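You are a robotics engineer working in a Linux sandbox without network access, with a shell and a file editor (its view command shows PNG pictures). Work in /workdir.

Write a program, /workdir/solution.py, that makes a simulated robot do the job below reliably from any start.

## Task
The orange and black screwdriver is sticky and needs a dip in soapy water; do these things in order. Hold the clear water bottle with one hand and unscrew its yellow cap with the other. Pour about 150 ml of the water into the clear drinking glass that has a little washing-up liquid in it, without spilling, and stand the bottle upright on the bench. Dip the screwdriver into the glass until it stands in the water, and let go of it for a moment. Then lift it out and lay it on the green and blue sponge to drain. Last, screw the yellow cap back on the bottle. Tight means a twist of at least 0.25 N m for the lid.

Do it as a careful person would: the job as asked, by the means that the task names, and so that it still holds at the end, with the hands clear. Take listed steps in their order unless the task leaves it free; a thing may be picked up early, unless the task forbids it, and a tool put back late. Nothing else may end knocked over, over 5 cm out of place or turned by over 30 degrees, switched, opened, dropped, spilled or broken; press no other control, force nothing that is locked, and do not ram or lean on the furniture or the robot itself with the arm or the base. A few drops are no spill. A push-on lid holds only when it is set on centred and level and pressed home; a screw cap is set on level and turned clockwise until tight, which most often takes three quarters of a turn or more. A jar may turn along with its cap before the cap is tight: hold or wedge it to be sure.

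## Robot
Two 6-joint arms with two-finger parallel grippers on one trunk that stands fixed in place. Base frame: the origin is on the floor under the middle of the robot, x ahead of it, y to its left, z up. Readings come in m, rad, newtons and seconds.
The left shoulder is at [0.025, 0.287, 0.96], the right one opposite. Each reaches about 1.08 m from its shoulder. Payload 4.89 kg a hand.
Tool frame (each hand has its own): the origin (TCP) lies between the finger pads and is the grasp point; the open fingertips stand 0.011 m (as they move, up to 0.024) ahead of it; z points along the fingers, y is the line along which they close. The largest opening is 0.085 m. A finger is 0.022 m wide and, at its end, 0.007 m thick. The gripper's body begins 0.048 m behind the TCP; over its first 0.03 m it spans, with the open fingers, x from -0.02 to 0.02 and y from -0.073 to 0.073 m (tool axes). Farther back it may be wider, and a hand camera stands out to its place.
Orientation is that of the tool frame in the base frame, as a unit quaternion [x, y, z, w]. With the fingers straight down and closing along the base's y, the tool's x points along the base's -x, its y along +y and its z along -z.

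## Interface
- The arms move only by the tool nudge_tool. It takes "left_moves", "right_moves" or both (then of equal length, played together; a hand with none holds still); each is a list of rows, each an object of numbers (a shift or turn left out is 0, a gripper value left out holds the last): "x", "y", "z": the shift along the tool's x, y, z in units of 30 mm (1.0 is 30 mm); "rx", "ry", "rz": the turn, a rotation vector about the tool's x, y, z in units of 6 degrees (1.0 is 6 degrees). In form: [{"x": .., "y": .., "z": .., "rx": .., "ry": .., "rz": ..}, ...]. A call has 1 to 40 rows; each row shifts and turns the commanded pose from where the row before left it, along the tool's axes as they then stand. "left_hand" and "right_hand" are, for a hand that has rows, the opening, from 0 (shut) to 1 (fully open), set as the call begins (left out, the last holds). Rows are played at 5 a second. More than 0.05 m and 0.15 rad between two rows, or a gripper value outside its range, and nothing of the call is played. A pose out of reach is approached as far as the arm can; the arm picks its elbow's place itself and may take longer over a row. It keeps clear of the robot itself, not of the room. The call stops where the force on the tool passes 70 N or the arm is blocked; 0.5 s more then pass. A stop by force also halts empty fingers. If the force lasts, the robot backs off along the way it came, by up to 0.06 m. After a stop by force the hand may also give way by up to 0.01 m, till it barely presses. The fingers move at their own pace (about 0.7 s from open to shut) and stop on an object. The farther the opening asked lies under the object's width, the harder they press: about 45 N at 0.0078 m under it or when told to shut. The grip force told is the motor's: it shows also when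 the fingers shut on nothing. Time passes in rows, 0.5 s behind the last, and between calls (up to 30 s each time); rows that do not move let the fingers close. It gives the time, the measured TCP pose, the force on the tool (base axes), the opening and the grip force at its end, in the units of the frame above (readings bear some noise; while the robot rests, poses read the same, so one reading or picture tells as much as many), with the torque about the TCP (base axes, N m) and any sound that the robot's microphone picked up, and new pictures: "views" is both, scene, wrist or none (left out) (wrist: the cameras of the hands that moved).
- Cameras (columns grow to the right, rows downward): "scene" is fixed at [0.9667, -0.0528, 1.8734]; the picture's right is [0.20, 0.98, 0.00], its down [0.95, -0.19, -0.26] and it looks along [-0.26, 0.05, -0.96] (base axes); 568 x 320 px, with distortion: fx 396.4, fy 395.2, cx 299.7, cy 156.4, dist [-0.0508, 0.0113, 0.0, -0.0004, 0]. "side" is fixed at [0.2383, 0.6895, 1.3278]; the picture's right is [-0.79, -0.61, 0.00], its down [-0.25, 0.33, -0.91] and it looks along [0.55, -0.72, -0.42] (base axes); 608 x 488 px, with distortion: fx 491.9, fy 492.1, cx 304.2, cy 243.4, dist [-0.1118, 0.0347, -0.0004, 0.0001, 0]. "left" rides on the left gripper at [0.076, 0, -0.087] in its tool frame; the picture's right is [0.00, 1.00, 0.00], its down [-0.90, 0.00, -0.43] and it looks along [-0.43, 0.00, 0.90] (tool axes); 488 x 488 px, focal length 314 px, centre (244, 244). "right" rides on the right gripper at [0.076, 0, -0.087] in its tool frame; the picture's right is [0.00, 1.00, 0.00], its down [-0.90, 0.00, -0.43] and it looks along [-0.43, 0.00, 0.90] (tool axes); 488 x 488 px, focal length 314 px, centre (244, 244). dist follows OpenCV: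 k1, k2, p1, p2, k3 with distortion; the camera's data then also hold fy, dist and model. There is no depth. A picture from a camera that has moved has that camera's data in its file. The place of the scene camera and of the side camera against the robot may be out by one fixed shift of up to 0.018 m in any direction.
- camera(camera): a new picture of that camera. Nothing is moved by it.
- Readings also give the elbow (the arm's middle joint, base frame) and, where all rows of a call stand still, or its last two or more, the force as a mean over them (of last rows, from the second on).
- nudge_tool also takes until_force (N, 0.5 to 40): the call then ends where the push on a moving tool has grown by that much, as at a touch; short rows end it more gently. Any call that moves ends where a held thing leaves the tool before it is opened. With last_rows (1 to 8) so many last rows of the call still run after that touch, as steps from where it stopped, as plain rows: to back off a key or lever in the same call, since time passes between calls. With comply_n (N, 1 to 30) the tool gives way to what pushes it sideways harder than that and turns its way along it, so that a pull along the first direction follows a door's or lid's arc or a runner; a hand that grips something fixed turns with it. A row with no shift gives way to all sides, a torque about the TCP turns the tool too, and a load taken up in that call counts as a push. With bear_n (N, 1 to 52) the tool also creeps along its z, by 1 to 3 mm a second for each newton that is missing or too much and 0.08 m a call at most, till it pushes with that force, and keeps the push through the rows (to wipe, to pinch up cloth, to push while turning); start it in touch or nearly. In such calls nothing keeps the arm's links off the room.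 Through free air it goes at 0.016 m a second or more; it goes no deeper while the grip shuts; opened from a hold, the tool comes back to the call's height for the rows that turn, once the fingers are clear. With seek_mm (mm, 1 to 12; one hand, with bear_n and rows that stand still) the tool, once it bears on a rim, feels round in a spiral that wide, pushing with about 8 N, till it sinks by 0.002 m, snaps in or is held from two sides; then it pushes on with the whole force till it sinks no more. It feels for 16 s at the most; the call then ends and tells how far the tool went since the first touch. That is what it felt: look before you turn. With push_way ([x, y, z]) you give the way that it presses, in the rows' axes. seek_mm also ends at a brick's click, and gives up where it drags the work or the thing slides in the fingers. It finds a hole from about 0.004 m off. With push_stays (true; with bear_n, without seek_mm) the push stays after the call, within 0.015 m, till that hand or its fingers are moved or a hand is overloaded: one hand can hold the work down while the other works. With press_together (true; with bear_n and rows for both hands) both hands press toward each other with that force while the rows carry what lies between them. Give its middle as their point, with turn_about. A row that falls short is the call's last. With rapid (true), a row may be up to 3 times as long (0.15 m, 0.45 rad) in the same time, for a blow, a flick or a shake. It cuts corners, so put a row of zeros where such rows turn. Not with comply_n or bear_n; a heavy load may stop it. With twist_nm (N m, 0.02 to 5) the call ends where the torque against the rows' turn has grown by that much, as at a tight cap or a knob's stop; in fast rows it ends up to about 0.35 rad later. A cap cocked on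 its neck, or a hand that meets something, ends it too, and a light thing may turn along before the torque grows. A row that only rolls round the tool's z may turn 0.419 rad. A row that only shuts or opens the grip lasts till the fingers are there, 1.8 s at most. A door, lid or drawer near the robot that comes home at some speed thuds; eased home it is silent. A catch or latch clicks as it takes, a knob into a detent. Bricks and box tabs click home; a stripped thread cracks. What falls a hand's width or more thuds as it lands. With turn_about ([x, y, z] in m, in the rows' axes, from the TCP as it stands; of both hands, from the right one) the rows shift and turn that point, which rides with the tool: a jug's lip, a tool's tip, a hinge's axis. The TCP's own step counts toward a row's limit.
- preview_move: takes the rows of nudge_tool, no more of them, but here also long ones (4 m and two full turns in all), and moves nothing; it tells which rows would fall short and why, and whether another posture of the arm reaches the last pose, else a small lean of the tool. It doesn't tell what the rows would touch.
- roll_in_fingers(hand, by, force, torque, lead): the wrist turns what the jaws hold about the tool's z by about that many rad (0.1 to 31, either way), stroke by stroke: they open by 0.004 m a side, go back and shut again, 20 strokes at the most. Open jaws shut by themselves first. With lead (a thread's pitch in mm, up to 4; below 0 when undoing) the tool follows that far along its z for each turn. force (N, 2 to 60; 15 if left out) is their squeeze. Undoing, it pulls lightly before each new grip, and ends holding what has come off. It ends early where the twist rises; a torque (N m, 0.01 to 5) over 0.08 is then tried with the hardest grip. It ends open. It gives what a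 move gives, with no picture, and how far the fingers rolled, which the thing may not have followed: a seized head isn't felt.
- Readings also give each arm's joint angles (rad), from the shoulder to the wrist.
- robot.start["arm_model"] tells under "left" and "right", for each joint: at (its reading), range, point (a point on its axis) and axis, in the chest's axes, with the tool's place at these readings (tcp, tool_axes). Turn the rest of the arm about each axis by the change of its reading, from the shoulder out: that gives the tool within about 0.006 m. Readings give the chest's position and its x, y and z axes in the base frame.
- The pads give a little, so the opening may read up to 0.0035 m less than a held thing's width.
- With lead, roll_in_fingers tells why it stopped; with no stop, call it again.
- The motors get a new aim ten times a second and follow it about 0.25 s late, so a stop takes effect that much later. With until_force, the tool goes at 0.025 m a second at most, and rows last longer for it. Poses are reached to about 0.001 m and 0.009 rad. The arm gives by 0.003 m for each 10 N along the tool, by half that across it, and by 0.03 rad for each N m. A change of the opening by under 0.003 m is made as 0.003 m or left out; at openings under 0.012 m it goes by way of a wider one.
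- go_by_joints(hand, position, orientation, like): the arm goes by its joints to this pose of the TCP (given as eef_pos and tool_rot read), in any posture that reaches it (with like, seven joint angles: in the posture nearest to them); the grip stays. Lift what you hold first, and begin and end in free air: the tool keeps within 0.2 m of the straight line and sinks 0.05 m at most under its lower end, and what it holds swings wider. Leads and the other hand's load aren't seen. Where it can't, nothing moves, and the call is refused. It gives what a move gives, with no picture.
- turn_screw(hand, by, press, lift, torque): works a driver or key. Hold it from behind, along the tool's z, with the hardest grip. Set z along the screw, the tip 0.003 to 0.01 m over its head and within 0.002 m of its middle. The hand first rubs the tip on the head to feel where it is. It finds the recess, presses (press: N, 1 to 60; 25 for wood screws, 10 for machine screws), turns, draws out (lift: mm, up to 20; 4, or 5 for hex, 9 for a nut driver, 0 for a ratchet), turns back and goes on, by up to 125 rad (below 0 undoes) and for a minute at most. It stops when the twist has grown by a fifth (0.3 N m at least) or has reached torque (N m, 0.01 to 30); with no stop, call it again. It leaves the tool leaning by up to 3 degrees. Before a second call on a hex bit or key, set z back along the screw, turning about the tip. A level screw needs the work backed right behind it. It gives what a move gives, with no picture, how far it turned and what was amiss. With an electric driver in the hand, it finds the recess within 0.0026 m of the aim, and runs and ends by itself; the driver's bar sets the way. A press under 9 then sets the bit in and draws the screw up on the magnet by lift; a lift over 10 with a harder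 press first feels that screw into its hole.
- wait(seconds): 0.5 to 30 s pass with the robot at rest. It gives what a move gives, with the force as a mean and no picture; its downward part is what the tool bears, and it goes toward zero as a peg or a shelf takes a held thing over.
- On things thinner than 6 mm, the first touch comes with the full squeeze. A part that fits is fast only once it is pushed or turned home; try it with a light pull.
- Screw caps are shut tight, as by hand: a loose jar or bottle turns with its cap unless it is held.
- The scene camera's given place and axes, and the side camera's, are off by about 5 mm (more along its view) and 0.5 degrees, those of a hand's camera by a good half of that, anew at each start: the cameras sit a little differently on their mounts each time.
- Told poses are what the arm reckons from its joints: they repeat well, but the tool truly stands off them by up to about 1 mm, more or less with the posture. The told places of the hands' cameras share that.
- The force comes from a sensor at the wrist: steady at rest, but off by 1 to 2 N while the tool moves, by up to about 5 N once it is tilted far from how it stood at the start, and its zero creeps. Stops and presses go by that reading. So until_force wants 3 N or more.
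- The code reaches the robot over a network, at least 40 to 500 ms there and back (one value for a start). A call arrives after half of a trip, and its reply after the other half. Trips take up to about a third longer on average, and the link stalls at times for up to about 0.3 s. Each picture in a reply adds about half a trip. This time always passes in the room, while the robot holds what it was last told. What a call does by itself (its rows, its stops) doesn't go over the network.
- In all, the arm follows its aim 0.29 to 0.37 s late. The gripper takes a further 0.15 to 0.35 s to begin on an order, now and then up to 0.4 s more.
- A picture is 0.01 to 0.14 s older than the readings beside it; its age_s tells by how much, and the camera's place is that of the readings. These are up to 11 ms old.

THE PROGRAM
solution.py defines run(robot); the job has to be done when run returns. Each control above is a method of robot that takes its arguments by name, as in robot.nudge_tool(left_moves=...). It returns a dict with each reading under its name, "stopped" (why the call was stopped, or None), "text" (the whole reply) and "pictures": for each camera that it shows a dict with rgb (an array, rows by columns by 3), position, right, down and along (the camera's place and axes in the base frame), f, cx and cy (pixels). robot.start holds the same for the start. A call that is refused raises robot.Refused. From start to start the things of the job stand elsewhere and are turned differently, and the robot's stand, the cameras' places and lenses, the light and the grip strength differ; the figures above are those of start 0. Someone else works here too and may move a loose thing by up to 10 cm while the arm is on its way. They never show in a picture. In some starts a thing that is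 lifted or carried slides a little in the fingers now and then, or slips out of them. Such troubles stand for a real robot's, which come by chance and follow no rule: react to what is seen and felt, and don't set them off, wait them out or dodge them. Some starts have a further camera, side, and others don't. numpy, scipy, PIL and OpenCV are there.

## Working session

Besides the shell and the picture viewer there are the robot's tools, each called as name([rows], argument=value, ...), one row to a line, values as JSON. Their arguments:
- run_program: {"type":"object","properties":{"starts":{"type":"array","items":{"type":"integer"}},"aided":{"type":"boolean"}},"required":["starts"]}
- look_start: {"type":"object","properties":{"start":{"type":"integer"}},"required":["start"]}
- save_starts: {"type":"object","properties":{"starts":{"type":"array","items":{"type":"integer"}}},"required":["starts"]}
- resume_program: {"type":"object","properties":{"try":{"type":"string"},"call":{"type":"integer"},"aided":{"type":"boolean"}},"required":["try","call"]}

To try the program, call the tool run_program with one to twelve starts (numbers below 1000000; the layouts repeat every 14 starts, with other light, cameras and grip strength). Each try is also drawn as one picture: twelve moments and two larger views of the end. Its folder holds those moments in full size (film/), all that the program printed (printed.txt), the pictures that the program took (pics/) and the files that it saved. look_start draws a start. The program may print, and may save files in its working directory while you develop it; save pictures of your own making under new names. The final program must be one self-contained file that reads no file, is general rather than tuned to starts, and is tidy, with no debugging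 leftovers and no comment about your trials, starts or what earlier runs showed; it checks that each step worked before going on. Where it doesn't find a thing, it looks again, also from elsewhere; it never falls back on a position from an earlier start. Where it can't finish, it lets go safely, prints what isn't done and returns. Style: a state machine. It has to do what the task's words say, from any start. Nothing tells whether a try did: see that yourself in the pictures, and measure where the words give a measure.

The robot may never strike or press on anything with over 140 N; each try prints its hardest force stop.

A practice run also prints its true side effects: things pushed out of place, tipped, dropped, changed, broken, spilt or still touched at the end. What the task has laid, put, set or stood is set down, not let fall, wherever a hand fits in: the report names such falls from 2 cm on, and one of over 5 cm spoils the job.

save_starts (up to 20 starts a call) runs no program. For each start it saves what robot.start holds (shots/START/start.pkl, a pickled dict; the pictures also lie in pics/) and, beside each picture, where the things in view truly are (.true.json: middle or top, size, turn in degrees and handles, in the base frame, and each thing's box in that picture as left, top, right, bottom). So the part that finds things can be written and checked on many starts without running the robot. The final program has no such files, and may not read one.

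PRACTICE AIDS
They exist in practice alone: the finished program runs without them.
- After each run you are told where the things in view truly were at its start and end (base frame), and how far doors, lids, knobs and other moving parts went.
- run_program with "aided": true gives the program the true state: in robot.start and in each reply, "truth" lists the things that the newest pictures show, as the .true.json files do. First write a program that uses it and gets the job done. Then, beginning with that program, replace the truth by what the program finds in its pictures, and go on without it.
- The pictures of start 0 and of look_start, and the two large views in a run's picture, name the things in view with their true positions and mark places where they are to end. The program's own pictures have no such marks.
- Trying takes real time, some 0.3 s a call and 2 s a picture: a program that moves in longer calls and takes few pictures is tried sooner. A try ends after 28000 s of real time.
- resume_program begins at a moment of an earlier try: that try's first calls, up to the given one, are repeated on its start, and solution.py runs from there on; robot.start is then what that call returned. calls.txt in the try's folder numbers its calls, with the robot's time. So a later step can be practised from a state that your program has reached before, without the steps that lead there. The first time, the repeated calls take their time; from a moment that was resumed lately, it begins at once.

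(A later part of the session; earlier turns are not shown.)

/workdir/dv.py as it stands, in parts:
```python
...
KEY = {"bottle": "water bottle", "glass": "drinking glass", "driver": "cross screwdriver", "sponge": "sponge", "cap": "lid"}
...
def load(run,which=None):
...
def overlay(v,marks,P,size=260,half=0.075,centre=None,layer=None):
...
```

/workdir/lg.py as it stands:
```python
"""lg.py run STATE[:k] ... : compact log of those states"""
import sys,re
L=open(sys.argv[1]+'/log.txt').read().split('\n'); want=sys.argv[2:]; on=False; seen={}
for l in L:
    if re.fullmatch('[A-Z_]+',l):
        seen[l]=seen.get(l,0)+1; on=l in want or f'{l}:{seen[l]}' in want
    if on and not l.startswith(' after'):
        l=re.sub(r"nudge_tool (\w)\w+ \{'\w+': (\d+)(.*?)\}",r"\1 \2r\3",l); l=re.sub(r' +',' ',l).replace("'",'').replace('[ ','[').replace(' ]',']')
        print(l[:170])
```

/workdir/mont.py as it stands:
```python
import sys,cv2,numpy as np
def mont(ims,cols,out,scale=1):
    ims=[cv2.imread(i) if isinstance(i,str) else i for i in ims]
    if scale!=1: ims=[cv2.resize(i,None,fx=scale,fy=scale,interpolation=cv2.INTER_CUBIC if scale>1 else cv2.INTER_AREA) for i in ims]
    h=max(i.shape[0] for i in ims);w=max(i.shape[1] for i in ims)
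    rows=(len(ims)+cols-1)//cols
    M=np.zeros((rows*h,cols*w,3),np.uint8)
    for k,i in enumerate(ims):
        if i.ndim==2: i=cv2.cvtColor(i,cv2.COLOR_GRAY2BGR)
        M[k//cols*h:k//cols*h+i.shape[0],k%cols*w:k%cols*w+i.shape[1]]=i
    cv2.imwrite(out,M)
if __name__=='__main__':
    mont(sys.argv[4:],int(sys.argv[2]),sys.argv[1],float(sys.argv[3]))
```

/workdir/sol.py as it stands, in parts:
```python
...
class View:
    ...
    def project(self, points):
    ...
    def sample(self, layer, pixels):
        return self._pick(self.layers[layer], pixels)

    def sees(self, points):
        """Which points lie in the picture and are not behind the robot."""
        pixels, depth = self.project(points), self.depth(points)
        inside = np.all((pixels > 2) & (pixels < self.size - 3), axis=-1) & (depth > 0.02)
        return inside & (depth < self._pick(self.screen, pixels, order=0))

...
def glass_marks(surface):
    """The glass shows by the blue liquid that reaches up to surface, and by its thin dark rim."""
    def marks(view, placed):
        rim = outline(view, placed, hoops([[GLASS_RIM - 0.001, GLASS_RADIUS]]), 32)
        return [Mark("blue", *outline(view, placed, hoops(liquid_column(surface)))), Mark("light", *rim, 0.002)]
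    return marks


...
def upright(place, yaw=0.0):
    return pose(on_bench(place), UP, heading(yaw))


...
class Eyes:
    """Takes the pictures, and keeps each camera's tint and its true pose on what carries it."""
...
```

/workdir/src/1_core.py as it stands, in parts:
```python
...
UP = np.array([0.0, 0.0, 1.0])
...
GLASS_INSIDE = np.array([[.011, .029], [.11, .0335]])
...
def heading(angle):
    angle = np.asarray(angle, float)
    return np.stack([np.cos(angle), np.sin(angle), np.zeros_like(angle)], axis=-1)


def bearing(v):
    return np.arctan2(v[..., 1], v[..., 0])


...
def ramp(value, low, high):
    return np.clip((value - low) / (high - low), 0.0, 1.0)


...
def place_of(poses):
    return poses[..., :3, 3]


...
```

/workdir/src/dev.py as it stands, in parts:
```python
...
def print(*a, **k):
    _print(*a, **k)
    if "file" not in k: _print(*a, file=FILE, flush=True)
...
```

View /workdir/v/a.png

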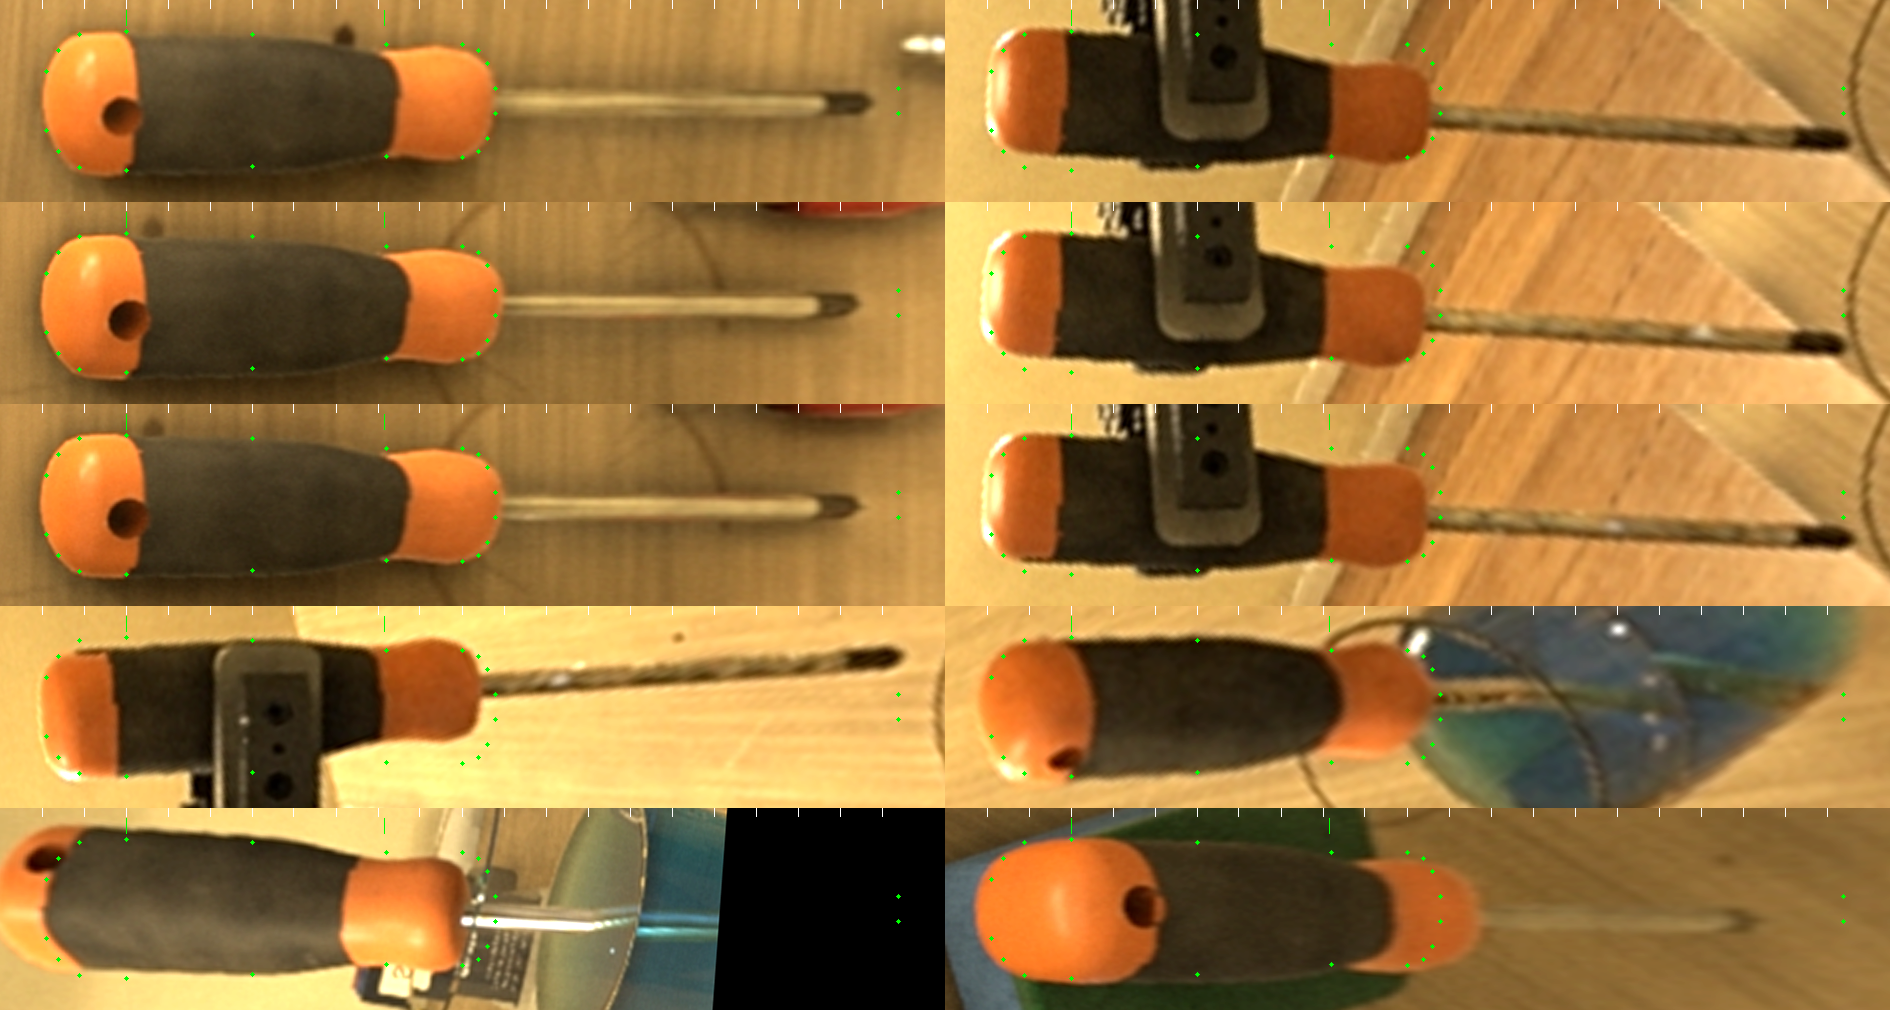

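```bash
cd /workdir
cat > t1.py <<'EOF'
from dv import *
ims=[]
for v,m in load('runs/010_start2',list(range(13,25))):
    t=m['truth'].get(KEY['glass']); P=upright(t['centre'])
    ims.append(overlay(v,None,P,size=310,half=0.065,centre=place_of(P)+0.06*UP))
    if m['i'] in (13,24): print(t, v.place, m['truth'].get('water bottle'))
mont(ims,6,'v/a.png',1)
print({k:t for k,t in m['truth'].items() if 'w' in k.lower()}.keys())
EOF
python3 t1.py 2>&1 | grep -v Warn; python3 lg.py runs/010_start2 POUR | grep -v "view\|inspect" | cut -c1-120
```

```text
{'name': 'drinking glass', 'centre': [0.661, -0.035, 0.805], 'size': [0.072, 0.07, 0.11], 'yaw': 100.0, 'tilt': 0, 'foot_top_z': [0.75, 0.86]} [ 0.812 -0.122  0.978] {'name': 'water bottle', 'centre': [0.696, 0.09, 0.876], 'size': [0.064, 0.064, 0.213], 'yaw': -26.0, 'tilt': 0, 'foot_top_z': [0.77, 0.983]}
{'name': 'drinking glass', 'centre': [0.661, -0.035, 0.805], 'size': [0.072, 0.07, 0.11], 'yaw': 100.0, 'tilt': 0, 'foot_top_z': [0.75, 0.86]} [ 0.812 -0.122  0.978] {'name': 'water bottle', 'centre': [0.697, 0.09, 0.876], 'size': [0.064, 0.064, 0.213], 'yaw': -31.0, 'tilt': 1, 'foot_top_z': [0.77, 0.983]}
dict_keys(['water bottle', 'cross screwdriver'])
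POUR
 #40 t=110.4 r 16r [0.5196 -0.4419 1.1705] F [0.2 -0.3 -0.1] w 0.0604 
 #41 t=112.0 l 5r [0.765 0.0518 0.8701] F [2.6 -1.2 -0.9] w 0.0601 
 #42 t=115.2 l 12r [0.6947 0.0916 0.8646] F [1.9 -0.3 0.4] w 0.0601 
 #43 t=116.5 r 1r, right_hand: 1.0 [0.52 -0.4419 1.1703] F [0.8 -0.2 0.1] w 0.0851 
 #44 t=122.0 r 24r [0.7206 -0.0696 0.9291] F [0.2 0.1 -1.6] w 0.0851 
 locate q [0.94]
 spot glass [0.662 -0.0349 0.75] moved [0.9 0.2 0.] err [1. 0.1 0.] tilt 0
 #46 t=126.0 l 16r [0.6872 0.0619 0.8623] F [2. 1.1 -0.7] w 0.0601 
 #47 t=128.7 wait right {seconds: 2.0} [0.7205 -0.07 0.9292] F [0.2 0.1 -1.6] w 0.0851 
 level 0.0180 ml 0 tilt 44.7
 #49 t=131.6 l 10r [0.6936 0.0843 0.8649] F [1.9 -0.3 -1.6] w 0.0601 
 #50 t=134.1 wait right {seconds: 2.0} [0.7205 -0.07 0.9292] F [0. 0.2 -1.3] w 0.0851 
 level 0.0180 ml 0 tilt 69.6
 #52 t=135.7 l 4r [0.6939 0.0864 0.8703] F [1.5 -0.1 -2.6] w 0.0601 
 #53 t=138.3 wait right {seconds: 2.0} [0.7205 -0.07 0.9292] F [0.2 0.1 -1.4] w 0.0851 
 level 0.0180 ml 0 tilt 74.0
 #55 t=139.7 l 3r [0.6936 0.0867 0.8743] F [1.6 0. -2.2] w 0.0601 
 #56 t=142.3 wait right {seconds: 2.0} [0.7205 -0.07 0.9292] F [-0.1 0.2 -1.4] w 0.0851 
 level 0.0185 ml 1 tilt 77.4
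 #58 t=143.5 l 2r [0.6939 0.0882 0.8774] F [1.9 -0.5 -2.] w 0.0601 
 #59 t=146.1 wait right {seconds: 2.0} [0.7206 -0.07 0.9291] F [0.1 0.2 -1.4] w 0.0851 
 level 0.0185 ml 1 tilt 79.7
 #61 t=147.3 l 2r [0.6942 0.0876 0.8799] F [2.2 -0.4 -2.] w 0.0601 
 #62 t=149.8 wait right {seconds: 2.0} [0.7206 -0.07 0.9291] F [0.2 0.4 -1.6] w 0.0851 
 level 0.0185 ml 1 tilt 81.2
 #64 t=151.1 l 2r [0.6939 0.0879 0.882] F [2.3 -0.4 -1.6] w 0.0601 
 #65 t=153.6 wait right {seconds: 2.0} [0.7206 -0.07 0.9291] F [0.1 0.1 -1.6] w 0.0851 
 level 0.0185 ml 1 tilt 82.3
 #67 t=155.0 l 3r [0.6944 0.0882 0.8842] F [1.9 -0.3 -1.1] w 0.0601 
 #68 t=157.6 wait right {seconds: 2.0} [0.7206 -0.07 0.9291] F [0.1 0.1 -1.4] w 0.0851 
 level 0.0185 ml 1 tilt 84.6
 #70 t=158.8 l 2r [0.6936 0.0874 0.8856] F [1.8 -0.9 -1.3] w 0.0601 
 #71 t=161.4 wait right {seconds: 2.0} [0.7206 -0.07 0.9292] F [0.1 0.2 -1.4] w 0.0851 
 level 0.0185 ml 1 tilt 85.5
 #73 t=162.6 l 2r [0.6939 0.0872 0.8864] F [1.8 -0.9 -1.2] w 0.0601 
 #74 t=165.1 wait right {seconds: 2.0} [0.7206 -0.07 0.9292] F [0.1 0.1 -1.4] w 0.0851 
 level 0.0780 ml 178 tilt 87.4
 #76 t=169.6 l 18r [0.6953 0.0927 0.865] F [2. 0.2 1.3] w 0.0597 
 #77 t=172.1 wait right {seconds: 2.0} [0.7206 -0.07 0.9292] F [0.1 0.2 -1.5] w 0.0851 
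 level 0.0790 ml 181 tilt 0.4
 181 ml are in the glass
```

View /workdir/v/a.png

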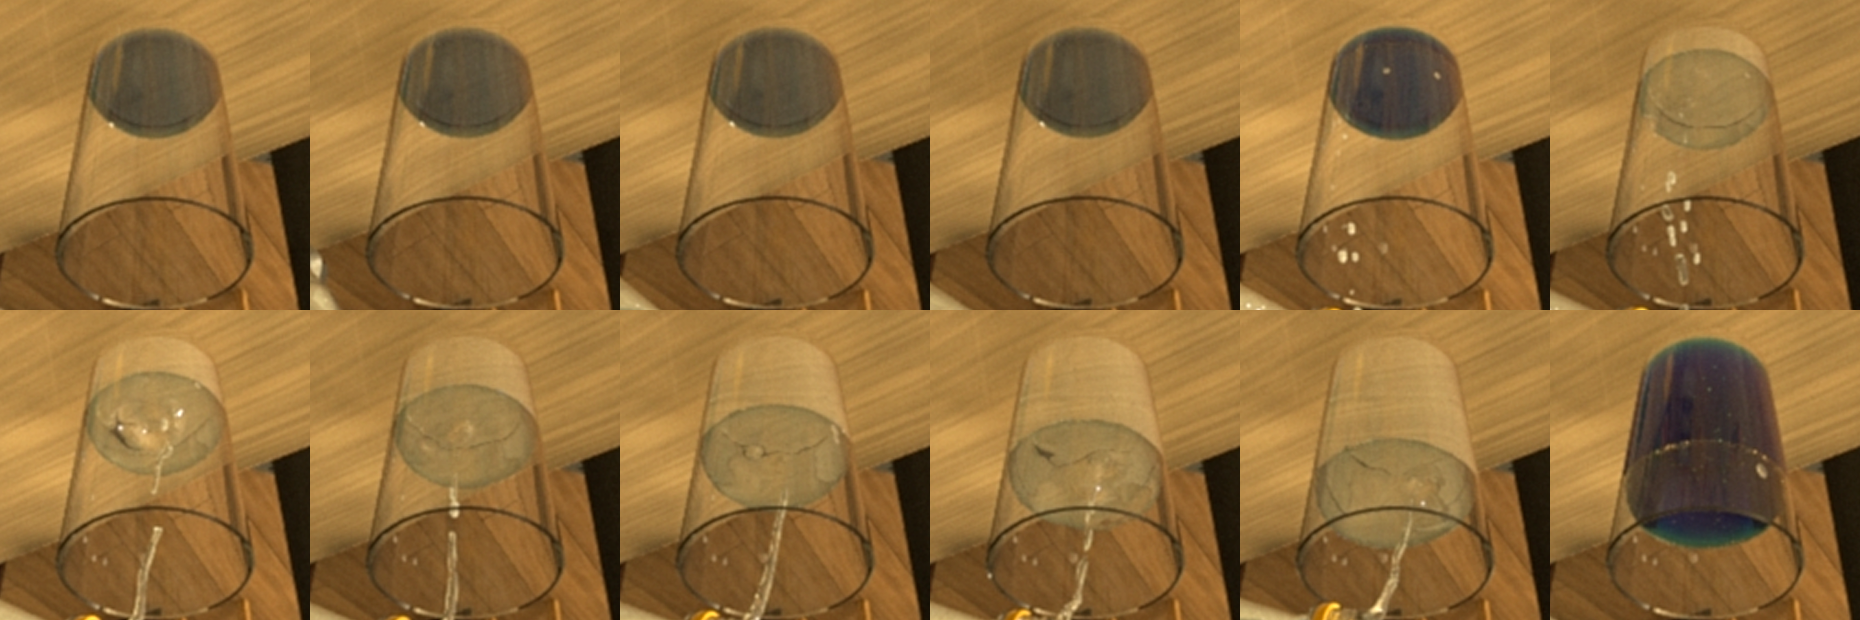

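```bash
cd /workdir && cat > t1.py <<'EOF'
from dv import *
import matplotlib; matplotlib.use('Agg'); import matplotlib.pyplot as plt
V=load('runs/010_start2',list(range(13,25))); before=V[0][0]; G=upright([.662,-.035])
fig,ax=plt.subplots(2,3,figsize=(18,9))
for v,m in V[1:]:
    heights=np.arange(.012,.1,.0005)
    arc = heading(bearing(place_of(G) - v.place) + np.linspace(-1.2, 1.2, 25))
    wall = place_of(G) + np.interp(heights, *GLASS_INSIDE.T)[:, None, None] * arc + heights[:, None, None] * UP
    d=[v.sample(l,v.project(wall))-before.sample(l,before.project(wall)) for l in('red','cool','light')]
    for k in range(3): ax[0,k].plot(heights,np.median(d[k],1),label=str(m['i']))
    ax[1,0].plot(heights,ramp(d[1]-d[0],0.05,0.3).mean(1))
ax[0,0].legend()
for k,(i,h) in enumerate(((13,.018),(24,.079))):
    v=[v for v,m in V if m['i']==i][0]; v.layers['blue']=ramp(v.layers['cool']-.5*v.layers['red'],.04,.2)
    ax[1,1+k].imshow(overlay(v,glass_marks(h),G,size=600,half=0.062,centre=place_of(G)+0.06*UP)[...,::-1])
plt.tight_layout(); plt.savefig('v/a.png',dpi=100)
for v,m in load('runs/010_start2',[13,24,27,30,33,36,53,55,56,57,58,59]):
    pts=place_of(G)+np.array([.015,.03,.05,.07])[:,None]*UP; uv=v.project(pts)
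    print(m['i'],m['camera'],v.sees(pts)*1,'red',v.sample('red',uv).round(2),'cool',v.sample('cool',uv).round(2),'light',v.sample('light',uv).round(2))
EOF
python3 t1.py 2>&1 | grep -v Warn
```

```text
Traceback (most recent call last):
  File "/workdir/t1.py", line 2, in <module>
    import matplotlib; matplotlib.use('Agg'); import matplotlib.pyplot as plt
    ^^^^^^^^^^^^^^^^^
ModuleNotFoundError: No module named 'matplotlib'
```

View /workdir/v/a.png

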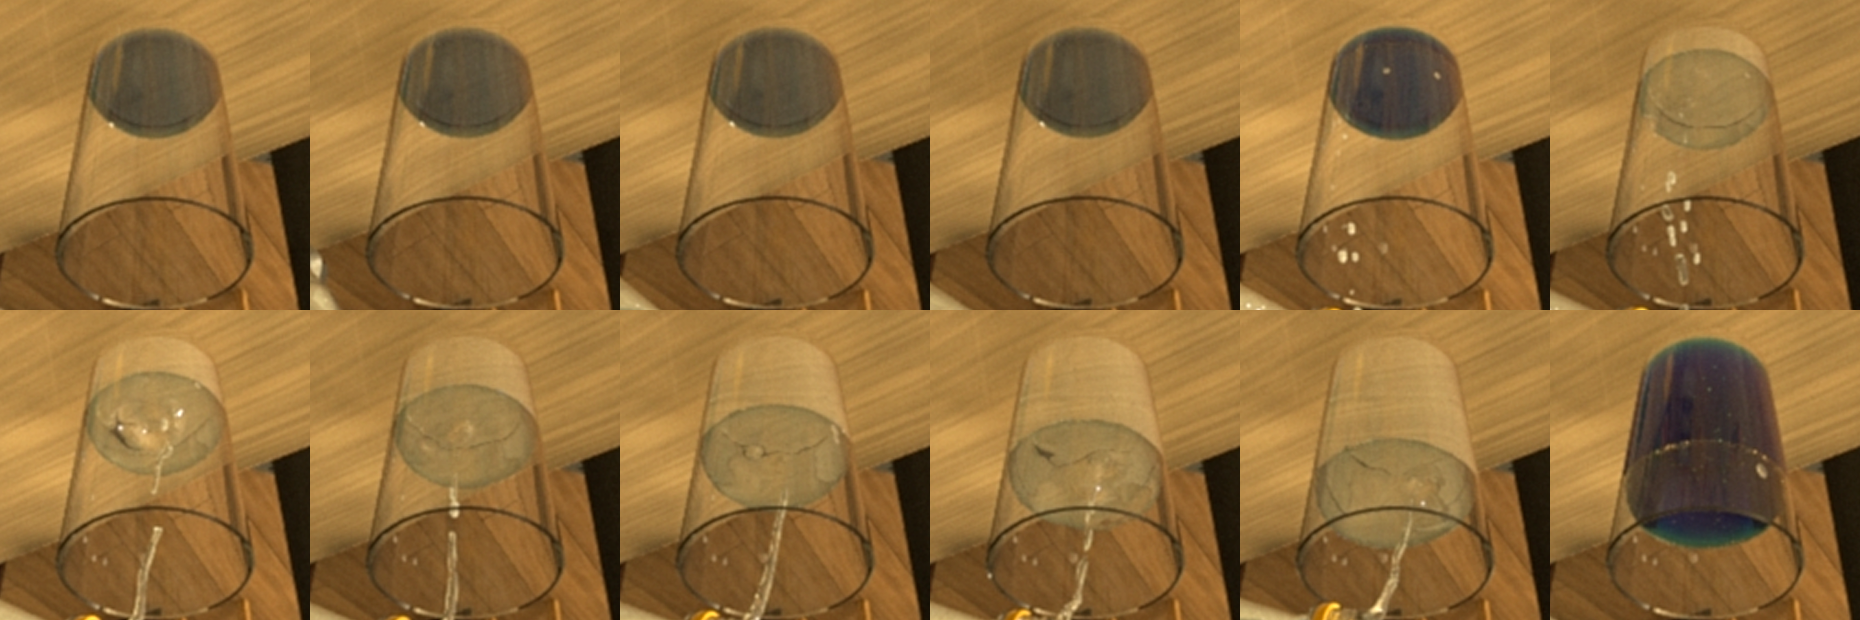

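```bash
cd /workdir && cat > t1.py <<'EOF'
from dv import *
V=load('runs/010_start2',list(range(13,25))); before=V[0][0]; G=upright([.662,-.035])
for v,m in V[3:]:
    heights=np.arange(.012,.1,.001)
    arc = heading(bearing(place_of(G) - v.place) + np.linspace(-1.2, 1.2, 25))
    wall = place_of(G) + np.interp(heights, *GLASS_INSIDE.T)[:, None, None] * arc + heights[:, None, None] * UP
    d=[v.sample(l,v.project(wall))-before.sample(l,before.project(wall)) for l in('red','cool','light')]
    c=ramp(np.abs(d[1]-d[0]),0.04,0.2).mean(1)
    print(m['i'],''.join(str(min(9,int(x*10))) for x in c))
ims=[]
for k,(i,h) in enumerate(((13,.018),(24,.079))):
    v=[v for v,m in V if m['i']==i][0]; v.layers['blue']=ramp(v.layers['cool']-.5*v.layers['red'],.04,.2)
    ims.append(overlay(v,glass_marks(h),G,size=600,half=0.062,centre=place_of(G)+0.06*UP))
for v,m in load('runs/010_start2',[13,24,27,30,33,36,53,55,56,57,58,59]):
    pts=place_of(G)+np.array([.015,.03,.05,.07])[:,None]*UP; uv=v.project(pts)
    print(m['i'],m['camera'],v.sees(pts)*1,'red',v.sample('red',uv).round(2),'cool',v.sample('cool',uv).round(2),'light',v.sample('light',uv).round(2))
    if m['i']==55: ims.append(overlay(v,glass_marks(.079),G,size=600,half=0.062,centre=place_of(G)+0.06*UP))
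mont(ims,3,'v/a.png',1)
EOF
python3 t1.py 2>&1 | grep -v Warn
```

```text
16 0000000000000000000000000000000000000000000000000000000000000000000000000000000000000000
17 7888888753100000000000000000000000000000000000000000000000000000000000000011000112110000
18 9887653111246654310000000000000000000000000000000000001000011110011101011111111112100000
19 8777653101246777777788876532000000000000000000000000000000000000000000000111100111100000
20 9887643100025677766666666777777765311000000001001010000000000000000000000011110111100000
21 8887753100135556666666666667766677778888899998764110100000000000000000000111111111100000
22 9888752100135677776666666666666777777778888888889999999887532000000000000111111111100000
23 9988753111235666676667766777776777667788888888888899999999999999999974111111000111100000
24 8888778999999999999999999999999999999999999999999999999999999999999988300000000001000000
13 right [1 1 1 1] red [-0.12 -0.11 -0.08  0.01] cool [0.26 0.27 0.07 0.  ] light [-0.44 -0.52 -0.23 -0.04]
24 right [1 1 1 1] red [-0.   -0.04  0.01  0.02] cool [0.54 0.51 0.36 0.51] light [-0.95 -1.02 -0.85 -0.96]
27 scene [1 1 1 1] red [-0.09 -0.1  -0.1  -0.09] cool [0.86 0.86 0.85 0.83] light [-1.28 -1.27 -1.24 -1.2 ]
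30 left [1 1 1 1] red [-0.02 -0.04 -0.05 -0.12] cool [0.59 0.49 0.59 0.39] light [-1.06 -0.98 -0.82 -0.45]
33 scene [1 1 1 1] red [-0.09 -0.09 -0.1  -0.1 ] cool [0.91 0.91 0.9  0.88] light [-1.32 -1.33 -1.31 -1.28]
36 left [1 1 1 1] red [-0.05 -0.04 -0.07 -0.12] cool [0.61 0.48 0.56 0.4 ] light [-1.04 -0.97 -0.77 -0.5 ]
53 left [1 1 1 1] red [-0.06 -0.04 -0.06 -0.09] cool [0.62 0.49 0.6  0.38] light [-1.01 -1.03 -0.8  -0.67]
55 left [1 1 1 1] red [-0.42 -0.34 -0.36 -0.13] cool [0.61 0.62 0.62 0.17] light [-0.56 -0.66 -0.49 -0.49]
56 right [0 0 1 1] red [-0.64 -0.68 -0.61 -0.26] cool [0.61 0.62 0.54 0.31] light [-0.56 -0.57 -0.59 -0.17]
57 scene [1 1 1 1] red [-0.13 -0.12 -0.12 -0.15] cool [0.34 0.3  0.27 0.29] light [-0.62 -0.53 -0.42 -0.38]
58 right [1 1 1 1] red [-0.26 -0.17 -0.05  0.05] cool [ 0.21  0.14  0.01 -0.05] light [-0.47 -0.46 -0.55 -0.58]
59 right [1 1 1 1] red [-0.01 -0.    0.01  0.01] cool [ 0.   -0.01 -0.04 -0.05] light [-0.46 -0.47 -0.49 -0.5 ]
```

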